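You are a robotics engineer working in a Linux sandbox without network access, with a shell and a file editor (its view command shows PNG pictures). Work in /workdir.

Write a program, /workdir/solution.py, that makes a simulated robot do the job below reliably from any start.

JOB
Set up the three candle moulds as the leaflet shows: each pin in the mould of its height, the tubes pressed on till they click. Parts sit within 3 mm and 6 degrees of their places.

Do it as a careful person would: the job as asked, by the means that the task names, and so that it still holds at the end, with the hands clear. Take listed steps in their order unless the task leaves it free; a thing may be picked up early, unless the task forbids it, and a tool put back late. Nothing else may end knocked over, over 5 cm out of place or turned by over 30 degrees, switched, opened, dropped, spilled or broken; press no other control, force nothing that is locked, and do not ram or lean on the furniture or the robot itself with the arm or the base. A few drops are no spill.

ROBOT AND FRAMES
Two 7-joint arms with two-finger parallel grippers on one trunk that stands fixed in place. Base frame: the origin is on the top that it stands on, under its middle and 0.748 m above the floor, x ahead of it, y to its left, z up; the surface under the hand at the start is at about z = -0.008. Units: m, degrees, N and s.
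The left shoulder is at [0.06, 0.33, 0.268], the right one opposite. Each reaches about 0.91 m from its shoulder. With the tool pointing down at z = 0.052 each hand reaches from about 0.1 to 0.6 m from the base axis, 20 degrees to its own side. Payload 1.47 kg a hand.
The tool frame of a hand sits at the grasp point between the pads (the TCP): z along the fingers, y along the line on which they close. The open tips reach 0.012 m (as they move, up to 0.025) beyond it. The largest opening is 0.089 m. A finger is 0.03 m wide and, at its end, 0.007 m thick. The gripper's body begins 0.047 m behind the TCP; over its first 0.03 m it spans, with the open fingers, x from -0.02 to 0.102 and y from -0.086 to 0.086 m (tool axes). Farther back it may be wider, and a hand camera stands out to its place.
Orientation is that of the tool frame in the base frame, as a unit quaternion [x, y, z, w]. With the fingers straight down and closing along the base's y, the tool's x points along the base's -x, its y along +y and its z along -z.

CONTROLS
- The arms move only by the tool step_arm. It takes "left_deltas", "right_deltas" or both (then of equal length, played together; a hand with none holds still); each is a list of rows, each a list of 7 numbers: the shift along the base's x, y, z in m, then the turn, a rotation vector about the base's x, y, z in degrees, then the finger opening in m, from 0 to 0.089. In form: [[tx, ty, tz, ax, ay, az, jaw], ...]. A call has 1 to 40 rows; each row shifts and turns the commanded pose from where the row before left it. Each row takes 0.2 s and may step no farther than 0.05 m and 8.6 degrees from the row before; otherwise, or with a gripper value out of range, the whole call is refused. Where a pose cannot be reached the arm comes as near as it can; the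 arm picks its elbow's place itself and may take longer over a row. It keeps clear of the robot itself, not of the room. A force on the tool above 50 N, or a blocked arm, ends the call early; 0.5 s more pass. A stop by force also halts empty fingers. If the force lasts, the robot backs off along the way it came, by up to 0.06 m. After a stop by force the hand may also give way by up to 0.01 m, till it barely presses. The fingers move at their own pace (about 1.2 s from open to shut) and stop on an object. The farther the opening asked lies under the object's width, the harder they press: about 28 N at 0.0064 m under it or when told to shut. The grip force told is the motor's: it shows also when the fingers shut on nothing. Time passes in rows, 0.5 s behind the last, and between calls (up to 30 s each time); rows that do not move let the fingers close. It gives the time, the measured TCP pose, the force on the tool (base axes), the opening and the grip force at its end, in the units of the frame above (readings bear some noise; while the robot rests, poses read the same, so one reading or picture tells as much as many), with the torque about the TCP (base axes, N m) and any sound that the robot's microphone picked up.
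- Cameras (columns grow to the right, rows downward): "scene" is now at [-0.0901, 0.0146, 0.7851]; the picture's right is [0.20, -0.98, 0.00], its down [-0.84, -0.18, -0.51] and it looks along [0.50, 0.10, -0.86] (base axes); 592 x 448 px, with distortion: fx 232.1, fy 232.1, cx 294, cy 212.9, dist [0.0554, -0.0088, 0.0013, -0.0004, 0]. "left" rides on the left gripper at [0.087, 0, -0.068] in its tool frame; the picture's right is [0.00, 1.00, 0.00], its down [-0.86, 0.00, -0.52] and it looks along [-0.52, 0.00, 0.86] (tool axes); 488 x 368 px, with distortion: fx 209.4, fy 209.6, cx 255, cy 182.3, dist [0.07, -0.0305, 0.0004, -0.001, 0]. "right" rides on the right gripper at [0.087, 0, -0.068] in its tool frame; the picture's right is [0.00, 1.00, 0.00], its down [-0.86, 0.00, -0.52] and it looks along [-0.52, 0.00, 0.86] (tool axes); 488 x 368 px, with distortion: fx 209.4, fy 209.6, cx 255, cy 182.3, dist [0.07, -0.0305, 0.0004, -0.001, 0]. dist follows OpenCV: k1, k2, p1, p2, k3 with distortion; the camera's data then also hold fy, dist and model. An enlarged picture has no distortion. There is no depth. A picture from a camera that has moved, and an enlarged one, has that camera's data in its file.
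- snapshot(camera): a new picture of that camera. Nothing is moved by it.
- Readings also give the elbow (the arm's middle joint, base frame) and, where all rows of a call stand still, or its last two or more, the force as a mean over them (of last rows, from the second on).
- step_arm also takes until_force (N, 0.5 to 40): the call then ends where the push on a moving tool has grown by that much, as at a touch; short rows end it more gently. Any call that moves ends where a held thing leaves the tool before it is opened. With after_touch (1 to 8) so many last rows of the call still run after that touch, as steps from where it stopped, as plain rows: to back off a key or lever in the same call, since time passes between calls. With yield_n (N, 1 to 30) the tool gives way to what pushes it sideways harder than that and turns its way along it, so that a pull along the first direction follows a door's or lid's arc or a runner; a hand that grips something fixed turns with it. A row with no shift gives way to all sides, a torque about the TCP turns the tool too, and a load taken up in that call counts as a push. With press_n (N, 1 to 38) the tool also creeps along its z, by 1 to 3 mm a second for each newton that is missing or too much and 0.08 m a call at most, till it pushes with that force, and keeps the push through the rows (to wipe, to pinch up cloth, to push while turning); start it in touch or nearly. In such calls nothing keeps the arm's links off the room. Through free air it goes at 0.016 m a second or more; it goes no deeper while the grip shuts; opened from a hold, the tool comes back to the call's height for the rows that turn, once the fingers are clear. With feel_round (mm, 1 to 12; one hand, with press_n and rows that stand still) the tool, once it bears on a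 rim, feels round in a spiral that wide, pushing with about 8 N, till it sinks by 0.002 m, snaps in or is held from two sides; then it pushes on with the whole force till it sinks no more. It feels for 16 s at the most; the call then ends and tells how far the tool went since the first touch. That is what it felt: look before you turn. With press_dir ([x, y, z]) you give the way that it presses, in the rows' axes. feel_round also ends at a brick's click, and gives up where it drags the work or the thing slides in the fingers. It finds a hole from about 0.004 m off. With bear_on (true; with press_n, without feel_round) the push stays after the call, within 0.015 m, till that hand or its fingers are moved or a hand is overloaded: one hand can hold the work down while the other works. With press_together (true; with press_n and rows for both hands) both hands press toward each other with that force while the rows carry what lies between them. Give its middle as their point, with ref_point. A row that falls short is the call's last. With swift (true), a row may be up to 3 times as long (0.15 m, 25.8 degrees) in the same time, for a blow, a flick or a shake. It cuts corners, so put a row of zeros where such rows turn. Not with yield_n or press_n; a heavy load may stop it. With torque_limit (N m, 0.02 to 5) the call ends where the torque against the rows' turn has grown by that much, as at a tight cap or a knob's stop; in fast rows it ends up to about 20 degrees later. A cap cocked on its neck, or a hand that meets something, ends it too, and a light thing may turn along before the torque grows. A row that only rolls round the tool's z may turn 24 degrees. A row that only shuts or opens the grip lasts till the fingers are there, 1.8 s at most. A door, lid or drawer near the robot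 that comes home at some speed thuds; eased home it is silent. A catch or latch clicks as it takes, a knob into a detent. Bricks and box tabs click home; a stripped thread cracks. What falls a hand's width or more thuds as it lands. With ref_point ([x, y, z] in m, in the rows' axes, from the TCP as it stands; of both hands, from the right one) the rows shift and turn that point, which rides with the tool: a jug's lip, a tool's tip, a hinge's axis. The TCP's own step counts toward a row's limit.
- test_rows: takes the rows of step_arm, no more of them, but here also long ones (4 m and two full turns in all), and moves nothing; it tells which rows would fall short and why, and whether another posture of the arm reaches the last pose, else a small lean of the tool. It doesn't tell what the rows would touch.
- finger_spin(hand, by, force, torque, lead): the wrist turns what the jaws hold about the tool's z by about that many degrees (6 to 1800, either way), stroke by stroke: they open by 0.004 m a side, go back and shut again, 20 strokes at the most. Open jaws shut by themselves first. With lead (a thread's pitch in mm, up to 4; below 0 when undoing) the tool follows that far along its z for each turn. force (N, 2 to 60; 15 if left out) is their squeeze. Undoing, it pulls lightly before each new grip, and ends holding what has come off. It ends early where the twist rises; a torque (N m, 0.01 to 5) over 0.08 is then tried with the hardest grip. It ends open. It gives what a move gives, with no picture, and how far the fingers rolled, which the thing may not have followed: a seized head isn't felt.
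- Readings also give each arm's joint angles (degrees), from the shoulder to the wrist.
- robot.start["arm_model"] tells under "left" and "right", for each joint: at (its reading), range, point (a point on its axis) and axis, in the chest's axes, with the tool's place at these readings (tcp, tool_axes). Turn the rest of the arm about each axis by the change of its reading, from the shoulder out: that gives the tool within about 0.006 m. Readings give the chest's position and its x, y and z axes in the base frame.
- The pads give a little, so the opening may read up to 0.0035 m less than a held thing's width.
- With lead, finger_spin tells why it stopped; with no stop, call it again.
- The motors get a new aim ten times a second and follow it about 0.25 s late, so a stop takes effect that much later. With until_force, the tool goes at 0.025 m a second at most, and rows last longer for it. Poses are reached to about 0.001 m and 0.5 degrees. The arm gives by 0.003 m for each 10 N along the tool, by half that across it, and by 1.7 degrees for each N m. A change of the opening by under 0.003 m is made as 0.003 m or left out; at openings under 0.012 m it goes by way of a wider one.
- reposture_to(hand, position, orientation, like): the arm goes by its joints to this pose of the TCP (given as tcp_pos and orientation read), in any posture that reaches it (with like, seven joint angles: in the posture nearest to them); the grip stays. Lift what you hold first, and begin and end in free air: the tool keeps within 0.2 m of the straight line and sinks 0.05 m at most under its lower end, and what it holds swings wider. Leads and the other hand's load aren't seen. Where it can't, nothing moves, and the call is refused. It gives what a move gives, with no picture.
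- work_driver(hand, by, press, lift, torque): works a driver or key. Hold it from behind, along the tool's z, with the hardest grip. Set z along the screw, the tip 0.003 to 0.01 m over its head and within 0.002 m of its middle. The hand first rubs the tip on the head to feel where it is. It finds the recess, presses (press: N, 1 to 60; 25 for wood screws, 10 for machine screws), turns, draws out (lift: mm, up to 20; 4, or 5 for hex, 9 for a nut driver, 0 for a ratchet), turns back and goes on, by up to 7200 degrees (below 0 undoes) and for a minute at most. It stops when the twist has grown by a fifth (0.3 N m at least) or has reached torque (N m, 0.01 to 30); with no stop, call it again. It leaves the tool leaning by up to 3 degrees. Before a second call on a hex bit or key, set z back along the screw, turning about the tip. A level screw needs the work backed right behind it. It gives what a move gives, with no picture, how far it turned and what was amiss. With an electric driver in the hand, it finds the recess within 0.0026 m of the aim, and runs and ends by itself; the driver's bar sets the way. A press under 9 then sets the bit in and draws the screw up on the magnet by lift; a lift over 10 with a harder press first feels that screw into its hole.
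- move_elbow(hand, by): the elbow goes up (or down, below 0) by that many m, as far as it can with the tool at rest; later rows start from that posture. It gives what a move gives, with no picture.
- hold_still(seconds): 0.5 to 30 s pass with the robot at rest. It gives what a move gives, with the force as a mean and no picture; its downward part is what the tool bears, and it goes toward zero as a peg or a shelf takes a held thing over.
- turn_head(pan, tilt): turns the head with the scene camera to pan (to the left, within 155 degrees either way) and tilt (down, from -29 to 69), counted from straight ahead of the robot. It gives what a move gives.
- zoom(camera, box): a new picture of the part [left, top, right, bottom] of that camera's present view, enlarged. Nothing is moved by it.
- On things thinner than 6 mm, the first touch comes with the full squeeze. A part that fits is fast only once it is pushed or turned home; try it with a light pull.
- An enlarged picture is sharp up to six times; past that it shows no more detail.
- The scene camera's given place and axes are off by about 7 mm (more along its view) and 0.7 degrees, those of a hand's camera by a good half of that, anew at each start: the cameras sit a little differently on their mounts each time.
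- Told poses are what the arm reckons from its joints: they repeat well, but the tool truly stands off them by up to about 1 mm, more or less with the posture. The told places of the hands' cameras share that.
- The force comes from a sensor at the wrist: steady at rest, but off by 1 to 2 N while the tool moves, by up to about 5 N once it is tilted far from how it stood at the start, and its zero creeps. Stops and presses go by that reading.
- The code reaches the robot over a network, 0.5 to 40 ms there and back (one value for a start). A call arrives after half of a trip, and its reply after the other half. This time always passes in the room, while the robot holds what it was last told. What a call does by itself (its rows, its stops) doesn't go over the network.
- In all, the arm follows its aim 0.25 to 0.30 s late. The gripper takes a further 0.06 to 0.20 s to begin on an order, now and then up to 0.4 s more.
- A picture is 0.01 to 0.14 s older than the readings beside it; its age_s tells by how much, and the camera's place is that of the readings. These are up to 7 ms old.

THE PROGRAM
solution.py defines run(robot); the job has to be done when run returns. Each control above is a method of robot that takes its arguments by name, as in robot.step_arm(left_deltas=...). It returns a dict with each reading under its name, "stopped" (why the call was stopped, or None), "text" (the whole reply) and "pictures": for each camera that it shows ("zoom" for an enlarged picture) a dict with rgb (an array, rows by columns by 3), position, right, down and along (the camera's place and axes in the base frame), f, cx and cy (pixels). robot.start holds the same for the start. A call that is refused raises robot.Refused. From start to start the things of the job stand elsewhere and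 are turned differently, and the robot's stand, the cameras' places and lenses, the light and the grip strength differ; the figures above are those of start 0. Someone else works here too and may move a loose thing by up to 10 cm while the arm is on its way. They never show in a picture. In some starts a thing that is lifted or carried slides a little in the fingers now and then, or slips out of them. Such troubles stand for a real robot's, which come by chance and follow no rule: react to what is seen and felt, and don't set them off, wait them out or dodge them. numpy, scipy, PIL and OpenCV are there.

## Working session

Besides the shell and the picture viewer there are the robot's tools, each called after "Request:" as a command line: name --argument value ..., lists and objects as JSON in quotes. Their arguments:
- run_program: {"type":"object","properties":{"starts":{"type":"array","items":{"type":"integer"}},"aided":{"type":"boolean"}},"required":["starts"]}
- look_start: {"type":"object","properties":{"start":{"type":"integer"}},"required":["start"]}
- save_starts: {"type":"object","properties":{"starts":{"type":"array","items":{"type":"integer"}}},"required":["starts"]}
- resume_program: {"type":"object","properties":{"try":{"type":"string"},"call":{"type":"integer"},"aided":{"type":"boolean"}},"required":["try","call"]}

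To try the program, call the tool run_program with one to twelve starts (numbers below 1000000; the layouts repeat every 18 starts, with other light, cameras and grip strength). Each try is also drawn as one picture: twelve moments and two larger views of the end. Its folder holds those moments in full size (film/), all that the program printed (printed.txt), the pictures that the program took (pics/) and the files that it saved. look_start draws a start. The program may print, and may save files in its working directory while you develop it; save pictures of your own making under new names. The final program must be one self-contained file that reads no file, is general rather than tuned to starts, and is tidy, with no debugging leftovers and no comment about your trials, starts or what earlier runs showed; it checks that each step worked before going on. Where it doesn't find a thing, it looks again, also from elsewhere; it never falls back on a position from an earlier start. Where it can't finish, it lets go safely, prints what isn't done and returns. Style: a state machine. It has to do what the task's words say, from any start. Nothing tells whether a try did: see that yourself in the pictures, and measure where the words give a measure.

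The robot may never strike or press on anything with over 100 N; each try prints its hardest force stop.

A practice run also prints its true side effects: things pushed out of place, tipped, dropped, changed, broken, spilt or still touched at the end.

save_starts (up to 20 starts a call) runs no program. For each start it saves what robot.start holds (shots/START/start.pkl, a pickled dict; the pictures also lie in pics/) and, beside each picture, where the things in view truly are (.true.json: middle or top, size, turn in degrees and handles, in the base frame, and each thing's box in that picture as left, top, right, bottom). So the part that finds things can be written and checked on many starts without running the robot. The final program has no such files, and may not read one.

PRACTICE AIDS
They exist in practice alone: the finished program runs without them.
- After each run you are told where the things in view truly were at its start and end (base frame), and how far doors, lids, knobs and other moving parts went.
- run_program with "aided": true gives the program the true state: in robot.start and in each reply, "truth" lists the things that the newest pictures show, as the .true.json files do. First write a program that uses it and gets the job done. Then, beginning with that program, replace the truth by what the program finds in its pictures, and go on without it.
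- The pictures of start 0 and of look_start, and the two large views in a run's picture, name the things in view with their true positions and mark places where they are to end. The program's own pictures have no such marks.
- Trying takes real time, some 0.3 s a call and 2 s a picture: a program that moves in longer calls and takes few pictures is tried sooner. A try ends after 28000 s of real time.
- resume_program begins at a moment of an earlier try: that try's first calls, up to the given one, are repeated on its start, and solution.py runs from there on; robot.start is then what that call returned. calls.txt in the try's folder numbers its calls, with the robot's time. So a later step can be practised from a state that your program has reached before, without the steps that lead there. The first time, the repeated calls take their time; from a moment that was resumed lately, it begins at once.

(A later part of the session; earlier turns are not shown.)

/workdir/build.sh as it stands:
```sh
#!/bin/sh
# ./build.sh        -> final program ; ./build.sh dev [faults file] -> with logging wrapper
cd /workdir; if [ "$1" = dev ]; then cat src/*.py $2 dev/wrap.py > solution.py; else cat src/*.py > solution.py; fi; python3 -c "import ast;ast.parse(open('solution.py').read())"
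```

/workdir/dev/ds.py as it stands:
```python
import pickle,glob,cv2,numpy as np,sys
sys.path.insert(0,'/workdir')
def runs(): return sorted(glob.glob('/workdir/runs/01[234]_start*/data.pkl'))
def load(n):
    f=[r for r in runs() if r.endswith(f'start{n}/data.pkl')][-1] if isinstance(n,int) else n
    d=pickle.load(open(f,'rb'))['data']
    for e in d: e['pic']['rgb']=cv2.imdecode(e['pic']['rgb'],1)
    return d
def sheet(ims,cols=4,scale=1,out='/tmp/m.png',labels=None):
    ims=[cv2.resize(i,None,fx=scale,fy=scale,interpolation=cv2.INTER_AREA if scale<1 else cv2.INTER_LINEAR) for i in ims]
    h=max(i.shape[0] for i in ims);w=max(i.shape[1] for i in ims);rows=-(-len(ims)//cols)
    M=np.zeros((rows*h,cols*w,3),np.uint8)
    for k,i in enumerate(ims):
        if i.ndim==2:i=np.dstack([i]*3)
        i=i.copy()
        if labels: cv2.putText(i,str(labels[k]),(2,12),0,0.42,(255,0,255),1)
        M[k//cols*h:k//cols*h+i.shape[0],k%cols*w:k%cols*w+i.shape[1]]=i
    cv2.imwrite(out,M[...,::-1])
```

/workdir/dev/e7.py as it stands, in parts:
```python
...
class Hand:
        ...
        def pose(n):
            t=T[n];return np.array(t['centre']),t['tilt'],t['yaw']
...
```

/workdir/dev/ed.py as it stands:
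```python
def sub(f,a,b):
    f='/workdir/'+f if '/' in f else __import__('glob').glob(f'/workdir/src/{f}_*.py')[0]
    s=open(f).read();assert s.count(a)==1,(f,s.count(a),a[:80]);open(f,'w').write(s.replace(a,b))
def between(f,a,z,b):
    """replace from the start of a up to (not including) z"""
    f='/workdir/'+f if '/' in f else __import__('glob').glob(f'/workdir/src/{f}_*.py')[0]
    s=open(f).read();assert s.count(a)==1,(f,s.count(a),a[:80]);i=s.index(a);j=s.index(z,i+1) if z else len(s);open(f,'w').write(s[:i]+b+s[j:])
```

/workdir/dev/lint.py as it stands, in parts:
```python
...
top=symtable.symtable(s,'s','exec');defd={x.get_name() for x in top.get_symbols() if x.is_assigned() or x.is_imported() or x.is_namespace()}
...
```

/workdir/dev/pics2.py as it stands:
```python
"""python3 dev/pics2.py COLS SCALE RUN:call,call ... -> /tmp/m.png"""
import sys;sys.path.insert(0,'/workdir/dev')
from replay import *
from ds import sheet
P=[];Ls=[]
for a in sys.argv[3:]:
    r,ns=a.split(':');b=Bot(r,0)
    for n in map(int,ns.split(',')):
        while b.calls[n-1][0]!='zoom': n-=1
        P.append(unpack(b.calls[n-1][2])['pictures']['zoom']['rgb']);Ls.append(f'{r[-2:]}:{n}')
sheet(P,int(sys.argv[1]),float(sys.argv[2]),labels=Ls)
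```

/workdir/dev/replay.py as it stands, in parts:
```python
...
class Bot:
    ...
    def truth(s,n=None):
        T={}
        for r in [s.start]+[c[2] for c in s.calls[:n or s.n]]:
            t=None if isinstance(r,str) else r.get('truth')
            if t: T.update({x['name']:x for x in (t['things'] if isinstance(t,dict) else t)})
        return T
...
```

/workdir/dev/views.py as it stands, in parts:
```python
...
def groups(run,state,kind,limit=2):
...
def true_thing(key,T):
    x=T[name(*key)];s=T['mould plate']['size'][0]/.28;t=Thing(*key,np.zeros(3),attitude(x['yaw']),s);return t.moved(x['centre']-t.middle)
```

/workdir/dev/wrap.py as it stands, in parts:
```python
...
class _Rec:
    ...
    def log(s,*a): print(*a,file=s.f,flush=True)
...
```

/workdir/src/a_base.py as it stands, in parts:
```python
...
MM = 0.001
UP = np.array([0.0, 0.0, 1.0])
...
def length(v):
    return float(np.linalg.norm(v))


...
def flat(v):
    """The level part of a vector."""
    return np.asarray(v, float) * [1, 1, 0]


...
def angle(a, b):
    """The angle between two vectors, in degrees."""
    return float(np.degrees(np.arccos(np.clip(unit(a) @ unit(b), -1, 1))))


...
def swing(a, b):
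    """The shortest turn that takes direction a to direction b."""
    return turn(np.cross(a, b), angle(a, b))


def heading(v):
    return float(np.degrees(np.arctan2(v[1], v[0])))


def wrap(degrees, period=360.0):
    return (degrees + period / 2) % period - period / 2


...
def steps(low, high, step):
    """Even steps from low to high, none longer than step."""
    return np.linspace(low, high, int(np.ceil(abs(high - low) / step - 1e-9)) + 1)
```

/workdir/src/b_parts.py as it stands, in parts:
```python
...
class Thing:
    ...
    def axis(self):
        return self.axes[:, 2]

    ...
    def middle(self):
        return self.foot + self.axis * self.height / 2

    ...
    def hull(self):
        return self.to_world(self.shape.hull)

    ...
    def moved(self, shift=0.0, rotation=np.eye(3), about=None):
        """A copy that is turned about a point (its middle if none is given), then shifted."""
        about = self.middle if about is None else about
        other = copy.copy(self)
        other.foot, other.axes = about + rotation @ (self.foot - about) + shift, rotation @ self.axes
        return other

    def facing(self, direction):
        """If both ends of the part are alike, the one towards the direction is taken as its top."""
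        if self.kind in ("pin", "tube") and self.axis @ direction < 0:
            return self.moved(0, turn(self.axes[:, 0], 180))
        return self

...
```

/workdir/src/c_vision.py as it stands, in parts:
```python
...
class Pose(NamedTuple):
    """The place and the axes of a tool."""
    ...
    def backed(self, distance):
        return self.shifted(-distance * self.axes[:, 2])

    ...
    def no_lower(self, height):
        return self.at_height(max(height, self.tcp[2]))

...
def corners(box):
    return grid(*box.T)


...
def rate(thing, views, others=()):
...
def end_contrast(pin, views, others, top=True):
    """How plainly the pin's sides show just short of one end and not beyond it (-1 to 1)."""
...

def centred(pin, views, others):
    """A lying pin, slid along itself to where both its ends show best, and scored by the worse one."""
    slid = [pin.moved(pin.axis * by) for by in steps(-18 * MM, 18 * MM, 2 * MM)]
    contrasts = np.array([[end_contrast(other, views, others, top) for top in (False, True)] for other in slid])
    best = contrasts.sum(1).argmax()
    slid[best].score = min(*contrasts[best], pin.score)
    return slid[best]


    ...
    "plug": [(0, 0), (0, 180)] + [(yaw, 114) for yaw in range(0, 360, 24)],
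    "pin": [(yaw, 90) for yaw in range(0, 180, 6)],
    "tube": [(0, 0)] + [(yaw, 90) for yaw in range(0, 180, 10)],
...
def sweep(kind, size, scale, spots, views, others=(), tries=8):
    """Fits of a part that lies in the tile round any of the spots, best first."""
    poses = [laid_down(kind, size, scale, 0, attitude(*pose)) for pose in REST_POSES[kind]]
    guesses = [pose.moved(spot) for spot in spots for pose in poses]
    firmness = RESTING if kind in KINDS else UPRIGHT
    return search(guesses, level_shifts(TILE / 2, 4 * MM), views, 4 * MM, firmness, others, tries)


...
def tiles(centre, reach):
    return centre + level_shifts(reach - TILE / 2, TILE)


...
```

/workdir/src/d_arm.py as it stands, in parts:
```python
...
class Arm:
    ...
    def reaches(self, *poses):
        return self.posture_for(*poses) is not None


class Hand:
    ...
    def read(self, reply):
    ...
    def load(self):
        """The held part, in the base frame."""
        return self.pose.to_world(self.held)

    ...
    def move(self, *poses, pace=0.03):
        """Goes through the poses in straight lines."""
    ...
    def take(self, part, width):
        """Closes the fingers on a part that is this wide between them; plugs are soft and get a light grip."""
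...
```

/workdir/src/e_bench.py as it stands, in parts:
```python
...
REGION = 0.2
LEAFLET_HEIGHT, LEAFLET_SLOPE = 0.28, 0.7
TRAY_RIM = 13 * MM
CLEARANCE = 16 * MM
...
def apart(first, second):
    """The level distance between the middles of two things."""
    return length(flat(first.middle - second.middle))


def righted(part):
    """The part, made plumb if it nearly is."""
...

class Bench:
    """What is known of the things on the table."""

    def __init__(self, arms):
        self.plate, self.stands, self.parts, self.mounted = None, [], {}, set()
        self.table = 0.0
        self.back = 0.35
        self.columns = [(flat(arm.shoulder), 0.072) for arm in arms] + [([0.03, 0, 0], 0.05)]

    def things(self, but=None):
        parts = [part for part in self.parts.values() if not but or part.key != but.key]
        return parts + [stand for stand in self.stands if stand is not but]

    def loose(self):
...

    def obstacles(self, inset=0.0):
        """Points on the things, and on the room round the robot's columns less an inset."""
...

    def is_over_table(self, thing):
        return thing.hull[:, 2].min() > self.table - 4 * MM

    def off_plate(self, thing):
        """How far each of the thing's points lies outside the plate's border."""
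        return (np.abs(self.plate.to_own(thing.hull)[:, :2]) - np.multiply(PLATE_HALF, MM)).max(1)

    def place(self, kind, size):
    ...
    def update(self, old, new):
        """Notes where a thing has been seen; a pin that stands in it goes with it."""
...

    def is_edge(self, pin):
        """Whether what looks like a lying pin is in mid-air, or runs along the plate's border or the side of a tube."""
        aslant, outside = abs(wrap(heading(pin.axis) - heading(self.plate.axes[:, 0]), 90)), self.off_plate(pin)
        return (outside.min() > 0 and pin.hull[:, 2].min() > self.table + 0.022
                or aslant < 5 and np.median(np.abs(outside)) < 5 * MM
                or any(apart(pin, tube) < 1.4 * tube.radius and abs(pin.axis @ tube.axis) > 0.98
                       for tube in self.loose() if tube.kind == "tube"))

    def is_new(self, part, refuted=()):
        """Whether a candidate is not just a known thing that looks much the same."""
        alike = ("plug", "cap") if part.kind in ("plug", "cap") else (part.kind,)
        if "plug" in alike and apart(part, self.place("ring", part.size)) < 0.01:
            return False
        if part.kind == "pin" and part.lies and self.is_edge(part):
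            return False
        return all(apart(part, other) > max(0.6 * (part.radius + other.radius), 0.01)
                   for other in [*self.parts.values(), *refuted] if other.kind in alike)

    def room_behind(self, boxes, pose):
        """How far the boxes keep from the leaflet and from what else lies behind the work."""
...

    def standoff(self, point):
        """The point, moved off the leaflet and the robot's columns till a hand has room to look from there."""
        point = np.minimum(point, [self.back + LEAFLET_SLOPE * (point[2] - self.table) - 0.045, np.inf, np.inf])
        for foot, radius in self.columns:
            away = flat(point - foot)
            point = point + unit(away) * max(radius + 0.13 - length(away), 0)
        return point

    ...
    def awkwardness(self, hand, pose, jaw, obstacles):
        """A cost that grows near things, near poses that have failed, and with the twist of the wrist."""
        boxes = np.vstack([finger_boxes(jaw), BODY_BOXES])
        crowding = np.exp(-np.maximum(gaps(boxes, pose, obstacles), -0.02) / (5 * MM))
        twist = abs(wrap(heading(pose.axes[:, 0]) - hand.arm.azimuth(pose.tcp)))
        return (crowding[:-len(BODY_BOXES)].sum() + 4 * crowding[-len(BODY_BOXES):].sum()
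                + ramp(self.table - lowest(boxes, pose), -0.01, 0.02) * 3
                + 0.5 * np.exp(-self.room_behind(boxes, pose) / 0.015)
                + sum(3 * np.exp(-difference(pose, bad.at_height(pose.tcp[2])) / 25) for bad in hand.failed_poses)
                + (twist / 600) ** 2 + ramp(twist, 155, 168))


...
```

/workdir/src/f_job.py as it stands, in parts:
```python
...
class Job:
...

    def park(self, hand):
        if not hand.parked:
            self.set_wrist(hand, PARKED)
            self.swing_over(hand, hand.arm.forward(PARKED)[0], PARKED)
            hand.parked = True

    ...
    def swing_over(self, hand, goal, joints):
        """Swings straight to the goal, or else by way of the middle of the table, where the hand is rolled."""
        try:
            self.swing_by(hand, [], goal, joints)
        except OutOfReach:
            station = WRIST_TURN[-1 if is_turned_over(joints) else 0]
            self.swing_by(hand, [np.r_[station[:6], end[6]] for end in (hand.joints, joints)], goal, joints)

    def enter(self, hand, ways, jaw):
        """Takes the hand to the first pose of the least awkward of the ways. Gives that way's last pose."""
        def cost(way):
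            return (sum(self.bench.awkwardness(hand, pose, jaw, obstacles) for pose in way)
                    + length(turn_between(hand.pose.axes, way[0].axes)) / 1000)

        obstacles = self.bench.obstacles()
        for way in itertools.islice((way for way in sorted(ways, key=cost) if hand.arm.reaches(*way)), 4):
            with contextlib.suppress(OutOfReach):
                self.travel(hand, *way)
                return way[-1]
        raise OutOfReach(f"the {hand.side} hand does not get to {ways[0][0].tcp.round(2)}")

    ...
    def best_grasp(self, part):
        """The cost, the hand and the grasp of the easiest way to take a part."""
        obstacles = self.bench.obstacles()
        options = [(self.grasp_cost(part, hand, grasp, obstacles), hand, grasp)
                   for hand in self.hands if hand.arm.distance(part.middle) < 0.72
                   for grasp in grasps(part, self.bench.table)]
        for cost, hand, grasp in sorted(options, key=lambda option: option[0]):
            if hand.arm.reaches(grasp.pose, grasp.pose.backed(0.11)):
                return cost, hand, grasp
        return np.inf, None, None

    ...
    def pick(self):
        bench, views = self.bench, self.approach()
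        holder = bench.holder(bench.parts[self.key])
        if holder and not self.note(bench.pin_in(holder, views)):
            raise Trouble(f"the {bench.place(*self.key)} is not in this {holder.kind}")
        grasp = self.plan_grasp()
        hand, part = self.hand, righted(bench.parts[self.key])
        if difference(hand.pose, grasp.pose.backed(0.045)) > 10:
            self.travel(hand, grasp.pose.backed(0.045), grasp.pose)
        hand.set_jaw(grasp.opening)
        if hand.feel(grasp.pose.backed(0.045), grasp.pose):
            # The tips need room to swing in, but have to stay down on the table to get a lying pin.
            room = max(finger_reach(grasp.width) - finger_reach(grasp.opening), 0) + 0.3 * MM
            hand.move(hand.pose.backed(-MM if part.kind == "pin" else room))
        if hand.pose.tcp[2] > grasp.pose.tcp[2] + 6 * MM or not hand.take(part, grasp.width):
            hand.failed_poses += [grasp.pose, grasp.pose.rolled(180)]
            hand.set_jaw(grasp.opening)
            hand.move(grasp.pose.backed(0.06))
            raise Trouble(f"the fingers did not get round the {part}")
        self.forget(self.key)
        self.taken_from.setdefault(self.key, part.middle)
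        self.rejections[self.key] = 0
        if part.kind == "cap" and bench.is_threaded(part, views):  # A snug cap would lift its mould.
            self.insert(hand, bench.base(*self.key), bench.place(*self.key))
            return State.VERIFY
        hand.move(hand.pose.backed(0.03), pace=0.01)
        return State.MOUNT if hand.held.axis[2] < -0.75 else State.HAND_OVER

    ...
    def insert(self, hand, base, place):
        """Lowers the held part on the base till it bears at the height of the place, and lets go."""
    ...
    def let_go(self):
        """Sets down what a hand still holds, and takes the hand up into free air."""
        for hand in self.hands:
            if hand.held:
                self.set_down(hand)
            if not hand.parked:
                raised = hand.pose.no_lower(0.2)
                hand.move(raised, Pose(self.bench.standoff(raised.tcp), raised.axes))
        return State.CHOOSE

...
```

View /workdir/runs/045_start133/film.png

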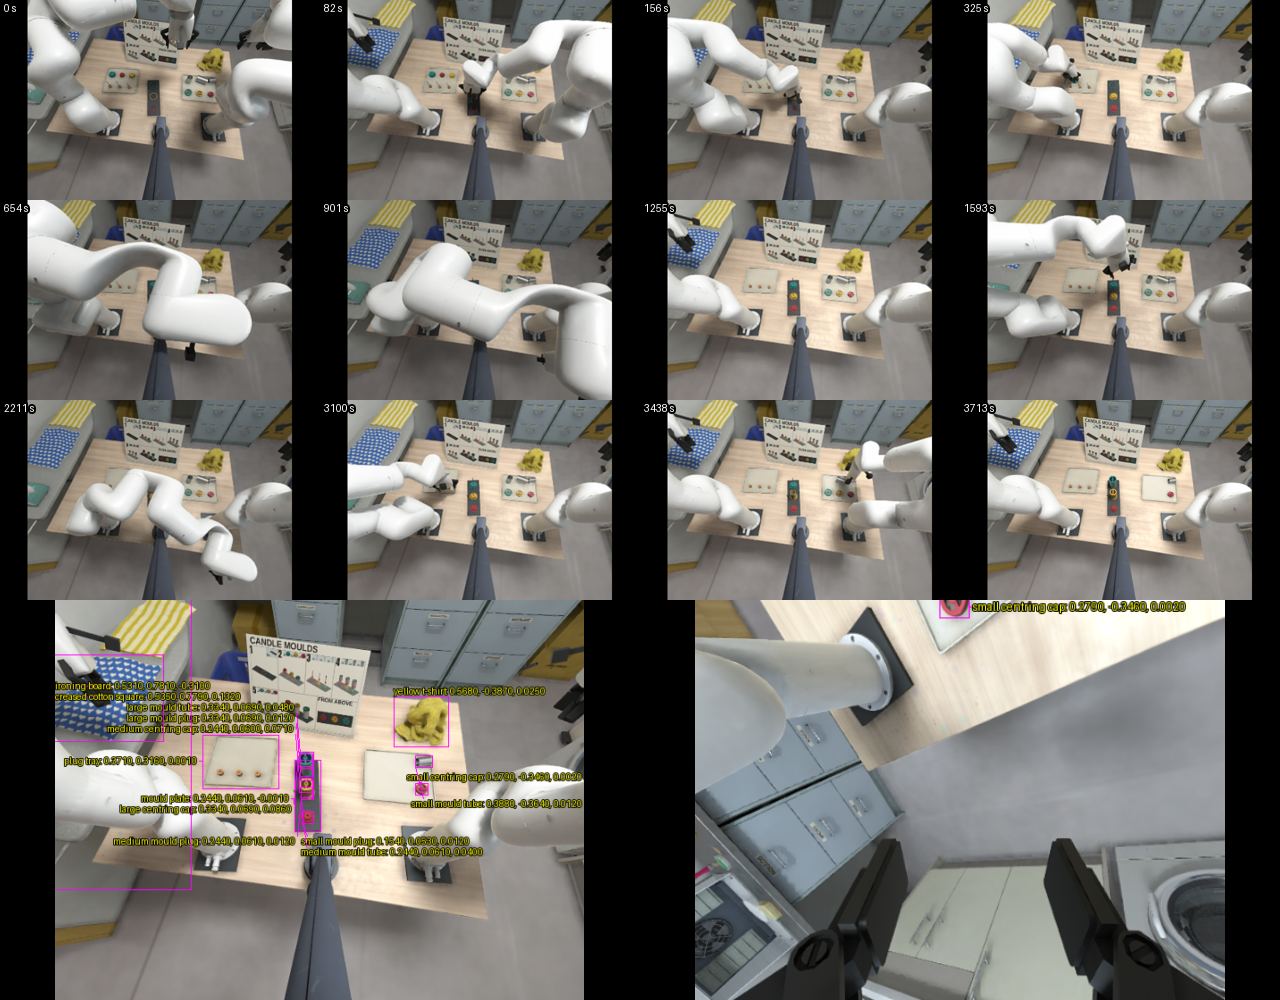

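```bash
cd /workdir && cat > /tmp/q.py <<'E'
import re,glob,numpy as np
ok=[]
for d in sorted(glob.glob('/workdir/runs/0*')):
    if d.split('/')[-1][:3]<'030': continue
    try: L=open(d+'/log.txt').read()
    except: continue
    for blk in re.split(r'\n(?===)',L):
        if blk.startswith('== PICK') and 'PRINT' not in blk:
            c=re.findall(r'grasp cost ([\d.]+)',blk);p=re.findall(r'step\? \[([^\]]*)\]',blk)
            if c and p: ok.append((float(c[-1]),d[-12:],blk[9:19],' '.join(p[-1].split())))
ok.sort(reverse=True);print(len(ok));[print(*o) for o in ok[:14]]
E
python /tmp/q.py; grep -h -A9 "Setback in PICK: the right hand does not get" runs/045_start13[78]/log.txt | grep -v "^  #" | cut -c1-100 | head; grep -B12 "Setback in PICK: the right hand does not get" runs/045_start137/log.txt | sed 's/  */ /g' | cut -c1-220;  grep -B8 "Setback in PICK: the right hand does not get" runs/045_start138/log.txt | sed 's/  */ /g' | cut -c1-220
```

```text
928
179.21 039_start121 'tube', 0) 500.8 -26.8 31.3
56.28 039_start120 'pin', 0)  427.9 219. 20.6
35.92 037_start104 'cap', 2)  289.3 0.5 25.3
28.59 /034_start83 'tube', 0) 462. -316.3 36.4
28.55 /030_start83 'tube', 0) 462.6 -316.1 36.2
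28.45 /035_start83 'tube', 0) 462.5 -317.3 36.1
27.95 037_start119 'tube', 0) 461.4 -315.8 35.1
27.77 044_start101 'tube', 0) 461.2 -316.6 34.9
27.26 036_start101 'tube', 0) 462.5 -316.6 36.
26.27 045_start137 'tube', 0) 462.3 -315.2 35.7
25.97 038_start108 'tube', 0) 468.7 -327. 29.5
24.04 /030_start90 'tube', 0) 468.3 -326. 30.
22.25 040_start126 'tube', 0) 468.7 -327.3 29.1
20.6 /034_start90 'tube', 0) 467.8 -325.4 28.8
PRINT Setback in PICK: the right hand does not get to [ 0.3 -0.2  0.1].
== LET_GO ('cap', 1) t 828.1 cpu 124
== PICK ('cap', 2) t 835.9 cpu 126
    grasp cost 1.48 spare 16
--
PRINT Setback in PICK: the right hand does not get to [ 0.3 -0.2  0.1].
== LET_GO ('cap', 1) t 693.2 cpu 97
== PICK ('cap', 0) t 702.0 cpu 101
    grasp cost 1.78 spare 16
== VERIFY ('cap', 0) t 815.0 cpu 114
 #431 817.5 l step [164. 216.4 122.4] yaw -54 F [-0.5, 0.0, 0.4] w 57.9/0 
 #432 zoom l 
 #433 820.8 l repo [247.5 175.6 252.4] yaw -27 [ 56 -22 -1 135 165 -62 -144] F [-0.3, -0.8, 0.5] w 57.9/0 
 #434 823.4 l repo [247.6 176.1 252.3] yaw 71 [ 55 -22 0 135 165 -62 -49] F [-0.5, -0.9, 0.5] w 57.9/0 
 #435 824.4 l step [247.5 176.4 298.1] yaw 71 F [-0.6, -0.8, 0.4] w 57.9/0 
 #436 826.3 l repo [164.2 216.6 293.6] yaw 46 [119 -50 -31 140 157 -87 -34] F [-0.3, -0.1, 0.5] w 57.9/0 
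 #437 828.1 l step [163.9 216.9 123.5] yaw 46 F [-0.6, 0.0, 0.5] w 57.9/0 
 #438 zoom l 
 study small cap [164.1 216.2 66.2] tilt 0.2 sc 0.81 err [0.1 0.2 0.2] ttilt 0 spinerr 0.4
== PICK ('cap', 1) t 828.1 cpu 122
 grasp cost 1.52 spare 16
PRINT Setback in PICK: the right hand does not get to [ 0.3 -0.2 0.1].
 #365 zoom l 
 #366 688.8 l step [142.6 199.6 291.6] yaw -80 F [0.0, 0.1, -0.9] w 50.0/0 
 #367 691.6 l repo [143.1 199.6 287.9] yaw 20 [129 -50 -31 140 156 -85 -51] F [-0.2, 0.3, -0.6] w 50.0/0 
 #368 693.2 l step [142.1 200. 141.1] yaw 20 F [0.0, 0.5, -0.4] w 50.0/0 
 #369 zoom l 
 study large tube [142.5 200.3 51.7] tilt 0.0 sc 0.85 err [0.5 0.3 0.7] ttilt 0
== PICK ('cap', 1) t 693.2 cpu 95
 grasp cost 1.33 spare 16
PRINT Setback in PICK: the right hand does not get to [ 0.3 -0.2 0.1].
```

```bash
cd /workdir && cat > /tmp/q.py <<'E'
import re,glob,json,numpy as np
real,fake=[],[]
for d in sorted(glob.glob('/workdir/runs/0*')):
    if d.split('/')[-1][:3]<'036': continue
    try: L=open(d+'/log.txt').read()
    except: continue
    for blk in re.split(r'\n(?===)',L):
        if blk.startswith('== FIND'):
            for m in re.finditer(r'study \w+ pin \[.*tilt ([\d.]+) sc ([\d.]+)(?: err \[([^\]]*)\])?',blk):
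                if float(m[1])<40: continue
                (real if m[3] and np.abs(np.array(m[3].split(),float)).max()<8 else fake).append(float(m[2]))
print(len(real),sorted(real));print(len(fake),sorted(fake)[-25:])
out=[]
for s in range(18):
    T={}
    for f in glob.glob(f'shots/{s}/pics/*.true.json')+glob.glob(f'shots/{s+18}/pics/*.true.json'):
        t=json.load(open(f));t=t['things'] if isinstance(t,dict) else t
        T.update({x['name']:x for x in t})
    b=T.get('ironing board');p=T.get('large mould plug')
    if b and p:
        a=np.radians(b['yaw']);out.append((s,b['size'][1],round(min(b['centre'][1]+(x-b['centre'][0])*np.tan(a)-b['size'][1]/2 for x in (0.05,.5))-p['centre'][1],3)))
print(out)
E
python /tmp/q.py; awk '/PRINT Setback in MOUNT: the medium pin/{f=1} /== MOUNT \(.pin., 1/{if(f)exit} f' runs/045_start140/log.txt | grep -E "PRINT|study|step\?|grasp cost|sight medium" | sed 's/  */ /g; s/\[ /[/g' | cut -c1-130 | uniq | head -50
```

```text
42 [0.39, 0.41, 0.45, 0.47, 0.47, 0.48, 0.49, 0.52, 0.52, 0.53, 0.54, 0.55, 0.55, 0.56, 0.56, 0.57, 0.58, 0.58, 0.58, 0.59, 0.59, 0.6, 0.6, 0.6, 0.6, 0.6, 0.61, 0.61, 0.62, 0.64, 0.64, 0.66, 0.66, 0.66, 0.68, 0.69, 0.69, 0.7, 0.7, 0.71, 0.73, 0.75]
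124 [0.39, 0.39, 0.39, 0.4, 0.4, 0.4, 0.41, 0.41, 0.41, 0.43, 0.44, 0.44, 0.44, 0.45, 0.45, 0.46, 0.47, 0.47, 0.51, 0.53, 0.53, 0.54, 0.56, 0.57, 0.65]
[]
PRINT Setback in MOUNT: the medium pin slipped out of the left hand.
 study medium pin [265.2 171.7 -7.5] tilt 91.6 sc 0.57 err [-1.8 1.7 -1.5] ttilt 90
 grasp cost 0.96 spare 20
 grasp cost 0.93 spare 20
 #277 573.6 l step? [218.9 402.4 93.2] yaw 15 F [0.6, 0.8, 0.5] w 24.1/0 
 #287 591.0 l step? [327.2 63.9 126.9] yaw 0 F [0.3, 0.8, 0.3] w 3.8/25 
 #289 594.6 l step? [328.8 63.8 105.5] yaw 0 F [0.4, 1.2, 0.5] w 3.8/25 TOUCH 
 study large pin [325.6 63.5 55.2] tilt 2.5 sc 0.61 err [0.6 -0.5 0.2] ttilt 2
 grasp cost 2.46 spare 18
 sight medium pin [265.1 170.1 -7.5] tilt 91.8 sc 0.33 err [-1.9 0.1 -1.5] ttilt 90 moved [-0.1 -1.6 -0. ]
 grasp cost 2.46 spare 18
 sight medium pin [267.2 168.4 -7.5] tilt 91.7 sc 0.61 err [0.2 -1.6 -1.5] ttilt 90 moved [2.1 -1.7 -0. ]
 study medium pin [266.9 169.4 -9.2] tilt 91.4 sc 0.53 err [-0.1 -0.6 -3.2] ttilt 90
 sight medium pin [267.1 169. -10.7] tilt 91.9 sc 0.58 err [0.1 -1. -4.7] ttilt 90 moved [0.2 -0.4 -1.5]
 grasp cost 2.79 spare 18
 #303 622.6 l step? [266.4 170.8 17. ] yaw 110 F [0.4, 0.4, 0.8] w 22.0/0 TOUCH 
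PRINT Setback in PICK: the fingers did not get round the medium pin.
 grasp cost 3.01 spare 18
 sight medium pin [265.8 167.7 -10.6] tilt 92.0 sc 0.42 err [-1.2 -2.3 -4.6] ttilt 90 moved [-1.3 -1.3 0.1]
 grasp cost 3.00 spare 18
 sight medium pin [267.6 168.5 -10.7] tilt 91.8 sc 0.71 err [0.6 -1.5 -4.7] ttilt 90 moved [1.8 0.8 -0. ]
 study None
 sight medium pin [267.9 167.7 -11.7] tilt 94.3 sc 0.43 err [0.9 -2.3 -5.7] ttilt 90 moved [0.3 -0.7 -1. ]
 grasp cost 3.13 spare 18
 #315 651.9 r step? [267.3 170.2 17.1] yaw 110 F [-0.1, -0.2, 0.7] w 22.0/0 TOUCH 
PRINT Setback in PICK: the fingers did not get round the medium pin.
 grasp cost 3.79 spare 18
 sight medium pin NOT SEEN moved 
PRINT Setback in PICK: the medium pin is not where it was.
 sight medium tube [333.3 -96.8 26.6] tilt 0.5 sc 0.51 err [-0.7 0.2 -1.4] ttilt 0 moved [-1.4 0.2 0.6]
 study medium pin [267.1 169.9 -6.7] tilt 90.5 sc 0.55 err [0.1 -0.1 -0.7] ttilt 90
 grasp cost 2.89 spare 18
 sight medium pin [267.6 170.8 -6.7] tilt 90.2 sc 0.38 err [0.6 0.8 -0.7] ttilt 90 moved [0.5 0.9 0. ]
 grasp cost 2.87 spare 18
 sight medium pin [267. 170.3 -6.8] tilt 90.5 sc 0.54 err [0. 0.3 -0.8] ttilt 90 moved [-0.6 -0.5 -0. ]
 study medium pin [267.3 169.4 -8.4] tilt 89.8 sc 0.53 err [0.3 -0.6 -2.4] ttilt 90
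 sight medium pin [267.3 169.3 -8.5] tilt 89.6 sc 0.52 err [0.3 -0.7 -2.5] ttilt 90 moved [0. -0.1 -0.1]
 grasp cost 3.03 spare 18
 #353 773.0 l step? [251.7 211.4 17.3] yaw 111 F [0.7, 0.0, 1.3] w 22.0/0 TOUCH 
PRINT Setback in PICK: the fingers did not get round the medium pin.
 grasp cost 3.23 spare 18
 sight medium pin [267.3 168.5 -8.5] tilt 89.8 sc 0.41 err [0.3 -1.5 -2.5] ttilt 90 moved [-0. -0.8 -0. ]
 grasp cost 3.24 spare 18
 sight medium pin [268.1 166.8 -8.6] tilt 89.9 sc 0.33 err [1.1 -3.2 -2.6] ttilt 90 moved [0.8 -1.7 -0. ]
 study medium pin [266.5 168.5 -7.6] tilt 91.0 sc 0.39 err [-0.5 -1.5 -1.6] ttilt 90
 sight medium pin [267.4 168.9 -8. ] tilt 87.1 sc 0.57 err [0.4 -1.1 -2. ] ttilt 90 moved [0.8 0.4 -0.4]
 grasp cost 2.99 spare 18
 #370 814.6 r step? [251.2 211.7 16.9] yaw 111 F [0.1, -0.3, 0.7] w 22.0/0 TOUCH 
 #387 838.0 l step? [329.3 -6.3 187.7] yaw 0 F [0.7, 0.7, 0.6] w 24.8/0 
```

```bash
cd /workdir && cat > /tmp/q.py <<'E'
import sys;sys.path.insert(0,'dev')
from replay import *
done={}
for d in sorted(glob.glob('runs/0[34]*'),reverse=True):
    s=int(d.split('start')[-1])%18
    if s in done: continue
    try: b=Bot(d.split('/')[-1],0);T=b.truth(len(b.calls));T0=b.truth(70)
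    except Exception: continue
    x=T.get('ironing board')
    if not x: continue
    ys=[t['centre'][1] for n,t in T0.items() if 'mould plug' in n or 'wick' in n]
    a=np.radians(x['yaw']);done[s]=(x['size'][1],*[float(round(x['centre'][1]+(q-x['centre'][0])*np.tan(a)-x['size'][1]/2-max(ys),3)) for q in (0.05,.5)])
print(sorted(done.items()))
E
timeout 500 python /tmp/q.py; grep -n "righted\|room_behind\|\.back\b" src/*.py | cut -c1-170
```

```text
[(0, (0.38, 0.199, 0.223)), (1, (0.38, 0.254, 0.215)), (2, (0.38, 0.22, 0.243)), (3, (0.38, 0.237, 0.198)), (4, (0.38, 0.213, 0.205)), (5, (0.38, 0.208, 0.2)), (6, (0.38, 0.201, 0.201)), (7, (0.38, 0.258, 0.203)), (8, (0.38, 0.247, 0.239)), (9, (0.38, 0.234, 0.218)), (10, (0.38, 0.188, 0.204)), (11, (0.38, 0.202, 0.194)), (12, (0.38, 0.221, 0.197)), (13, (0.38, 0.205, 0.205)), (14, (0.38, 0.234, 0.242)), (15, (0.38, 0.267, 0.212)), (16, (0.38, 0.239, 0.183)), (17, (0.38, 0.246, 0.214))]
src/e_bench.py:29:def righted(part):
src/e_bench.py:44:        self.back = 0.35
src/e_bench.py:210:    def room_behind(self, boxes, pose):
src/e_bench.py:213:        return np.maximum(self.back + LEAFLET_SLOPE * z - x, z - LEAFLET_HEIGHT).min()
src/e_bench.py:217:        point = np.minimum(point, [self.back + LEAFLET_SLOPE * (point[2] - self.table) - 0.045, np.inf, np.inf])
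src/e_bench.py:226:        return all(lowest(boxes, pose) > self.table + 0.035 and self.room_behind(boxes, pose) > 0
src/e_bench.py:236:                + 0.5 * np.exp(-self.room_behind(boxes, pose) / 0.015)
src/e_bench.py:270:    part = righted(part)
src/f_job.py:186:        bench.back = plate.foot[0] + 0.13
src/f_job.py:289:        bench.back = max([bench.back] + [part.middle[0] + 0.02 for part in bench.loose()])
src/f_job.py:348:        mounting = hand if righted(part).axis[2] > 0.75 else self.other(hand)
src/f_job.py:422:        hand, part = self.hand, righted(bench.parts[self.key])
```

```bash
cd /workdir && cat > /tmp/e.py <<'E'
import sys;sys.path.insert(0,'dev')
from ed import *
sub('c','''    "pin": [(yaw, 90) for''','''    "pin": [(0, 0)] + [(yaw, 90) for''')
sub('c','''    """A lying pin, slid along''','''    """A loose pin, slid along''')
between('e','def righted(part):','class Bench:','''def righted(part, table):
    """The part, no lower than the table, and made plumb if it nearly is."""
    part = part.facing(UP)
    plumb = UP * np.sign(part.axis[2])
    if angle(part.axis, plumb) < 6:
        return part.moved(0, swing(part.axis, plumb), part.foot if part.kind == "pin" else None)
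    return part.moved(UP * max(table + min(part.radius, part.height / 2) - part.middle[2], 0))


''')
sub('e','    part = righted(part)\n','    part = righted(part, table)\n')
sub('f','righted(part).axis','righted(part, bench.table).axis')
sub('f','righted(bench.parts[self.key])','righted(bench.parts[self.key], bench.table)')
sub('e','''        self.back = 0.35
''','''        self.back, self.sides = 0.35, np.array([-0.45, 0.45])  # Beyond these the room is not known to be free.
''')
between('e','    def is_over_table(','    def off_plate','''    def is_over_table(self, thing):
        """Whether a thing is over the free part of the table, in front of the robot and off its feet."""
        x, y, _ = thing.middle
        return (thing.hull[:, 2].min() > self.table - 4 * MM and x > 0.05 and self.sides[0] < y < self.sides[1]
                and all(length(flat(thing.middle - foot)) > radius + 0.03 for foot, radius in self.columns))

''')
between('e','    def room_behind(','''        for foot, radius in self.columns:
            away''','''    def take_in(self, things):
        """Notes that there is room round these things."""
        x, y, _ = np.transpose([thing.middle for thing in things])
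        self.back = max(self.back, x.max() + 0.02)
        self.sides = np.array([min(self.sides[0], y.min() - SIDE_ROOM), max(self.sides[1], y.max() + SIDE_ROOM)])

    def room(self, boxes, pose):
        """How far the boxes keep from what stands behind the work, such as the leaflet, and from what stands beside it."""
        x, y, z = (pose.tcp + np.vstack([corners(box) for box in boxes]) @ pose.axes.T - UP * self.table).T
        behind, beside = self.back + LEAFLET_SLOPE * z - x, np.minimum(y - self.sides[0], self.sides[1] - y)
        return np.maximum([behind, beside], z - LEAFLET_HEIGHT).min(1)

    def standoff(self, point):
        """The point, moved off the surroundings and the robot's columns till a hand has room to look from there."""
        x, y, z = point
        point = np.array([min(x, self.back + LEAFLET_SLOPE * (z - self.table) - 0.045),
                          np.clip(y, *(self.sides + [0.11, -0.11])), z])
''')
sub('e','self.room_behind(boxes, pose) > 0','self.room(boxes, pose).min() > 0')
sub('e','''        crowding = np.exp(''','''        behind, beside = self.room(boxes, pose)
        if beside < 0:
            return np.inf
        crowding = np.exp(''')
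sub('e','-self.room_behind(boxes, pose) / 0.015','-behind / 0.015')
sub('e','''TRAY_RIM = ''','''SIDE_ROOM = 0.165
TRAY_RIM = ''')
sub('f','''        bench.back = max([bench.back] + [part.middle[0] + 0.02 for part in bench.loose()])
''','''        bench.take_in([bench.plate, *bench.loose()])
''')
sub('f','''        obstacles = self.bench.obstacles()
        for way in itertools.islice((way for way in sorted(ways, key=cost) if hand.arm.reaches(*way)), 4):
''','''        obstacles = self.bench.obstacles()
        open_ways = (way for way in sorted(ways, key=cost) if cost(way) < np.inf and hand.arm.reaches(*way))
        for way in itertools.islice(open_ways, 4):
''')
sub('f','''            if hand.arm.reaches(grasp.pose, grasp.pose.backed(0.11)):''','''            if cost < np.inf and hand.arm.reaches(grasp.pose, grasp.pose.backed(0.11)):''')
sub('f','''        except OutOfReach:
            station =''','''        except OutOfReach:
            self.draw_back(hand)
            station =''')
sub('f','''    def park(self, hand):''','''    def draw_back(self, hand):
        """Takes the hand up into free air."""
        raised = hand.pose.no_lower(0.2)
        hand.move(raised, Pose(self.bench.standoff(raised.tcp), raised.axes))

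    def park(self, hand):''')
sub('f','''                raised = hand.pose.no_lower(0.2)
                hand.move(raised, Pose(self.bench.standoff(raised.tcp), raised.axes))
        return''','''                self.draw_back(hand)
        return''')
sub('f','''"""Sets down what a hand still holds, and takes the hand up into free air."""''','''"""Sets down what a hand still holds, and draws the hand back."""''')
E
python /tmp/e.py && python dev/lint.py; cat > /tmp/q.py <<'E'
import sys;sys.path.insert(0,'dev')
from views import *
for n,(key,views,T,calls) in enumerate(groups('045_start133','FIND','pin',3)):
    if key[1]: continue
    t=true_thing(key,T);print(calls[:3],t.foot/MM)
    spots=[s for z in (2*MM,12*MM) for s in tiles(flat(t.foot)+UP*(t.foot[2]-10*MM+z),REGION)]
    for p in sweep(*key,t.scale,spots,views)[:4]: print(p.middle/MM,round(angle(p.axis,UP)),round(p.score,2))
    print(rate(t,views),[end_contrast(t,views,[],e) for e in (0,1)])
    break
E
python /tmp/q.py; python dev/pics2.py 3 1 045_start133:196,198,200 2>&1 | tail -1; dev/L 045_start133 192 201 90 | grep -c .; grep -E "#(19[3-9]|20[0-2]) zoom" runs/045_start133/log.txt
```

```text
attrs never read set()
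unknown attrs set()
long lines [] total 1945
[196, 198, 200] [225.  100.    1.6]
[347.9 195.8  -6.4] 88 0.32
[224.5  99.8  30.7] 1 0.29
[224.5  99.8  29.7] 1 0.25
[264.3 233.6  -8.4] 96 0.22
0.5034407646178348 [np.float64(0.21891684721966997), np.float64(0.5280404594745673)]
11
  #196 zoom r 
  #198 zoom r 
  #200 zoom r 
```

```bash
cd /workdir && cat > /tmp/e.py <<'E'
import sys;sys.path.insert(0,'dev')
from ed import *
between('c','def centred(','''    best = contrasts''','''def centred(pin, views, others):
    """A lying pin, slid along itself to where both ends show best and scored by the worse one; an upright one by its top."""
    slides, ends = (steps(-18 * MM, 18 * MM, 2 * MM), (False, True)) if pin.lies else ([0], [True])
    slid = [pin.moved(pin.axis * by) for by in slides]
    contrasts = np.array([[end_contrast(other, views, others, top) for top in ends] for other in slid])
''')
between('e','''    def is_edge(''','''    def is_new''','''    def is_edge(self, pin):
        """Whether what looks like a pin is in mid-air, or runs along the plate's border or the side of a tube."""
        aslant, outside = abs(wrap(heading(pin.axis) - heading(self.plate.axes[:, 0]), 90)), self.off_plate(pin)
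        return (outside.min() > 0 and pin.hull[:, 2].min() > self.table + 0.022
                or pin.lies and aslant < 5 and np.median(np.abs(outside)) < 5 * MM
                or any(apart(pin, tube) < 1.4 * tube.radius and abs(pin.axis @ tube.axis) > 0.98
                       for tube in self.things() if tube.kind == "tube"))

''')
sub('e','''part.kind == "pin" and part.lies and self.is_edge(part)''','''part.kind == "pin" and self.is_edge(part)''')
sub('f','''        if hand.pose.tcp[2] > grasp.pose.tcp[2] + 6 * MM or not hand.take(part, grasp.width):''','''        short = hand.pose.tcp[2] - grasp.pose.tcp[2] > (9 if part.kind == "pin" else 6) * MM
        if short or not hand.take(part, grasp.width):''')
E
python /tmp/e.py && python dev/lint.py; python /tmp/q.py; ./build.sh dev dev/f_drop3.py
```

```text
attrs never read set()
unknown attrs set()
long lines [] total 1947
[196, 198, 200] [225.  100.    1.6]
[224.5  99.8  28.7] 1 0.52
[224.5  99.9  35.7] 1 0.43
[347.9 195.8  -6.4] 88 0.32
[264.3 233.6  -8.4] 96 0.22
0.5034407646178348 [np.float64(0.21891684721966997), np.float64(0.5280404594745673)]
```

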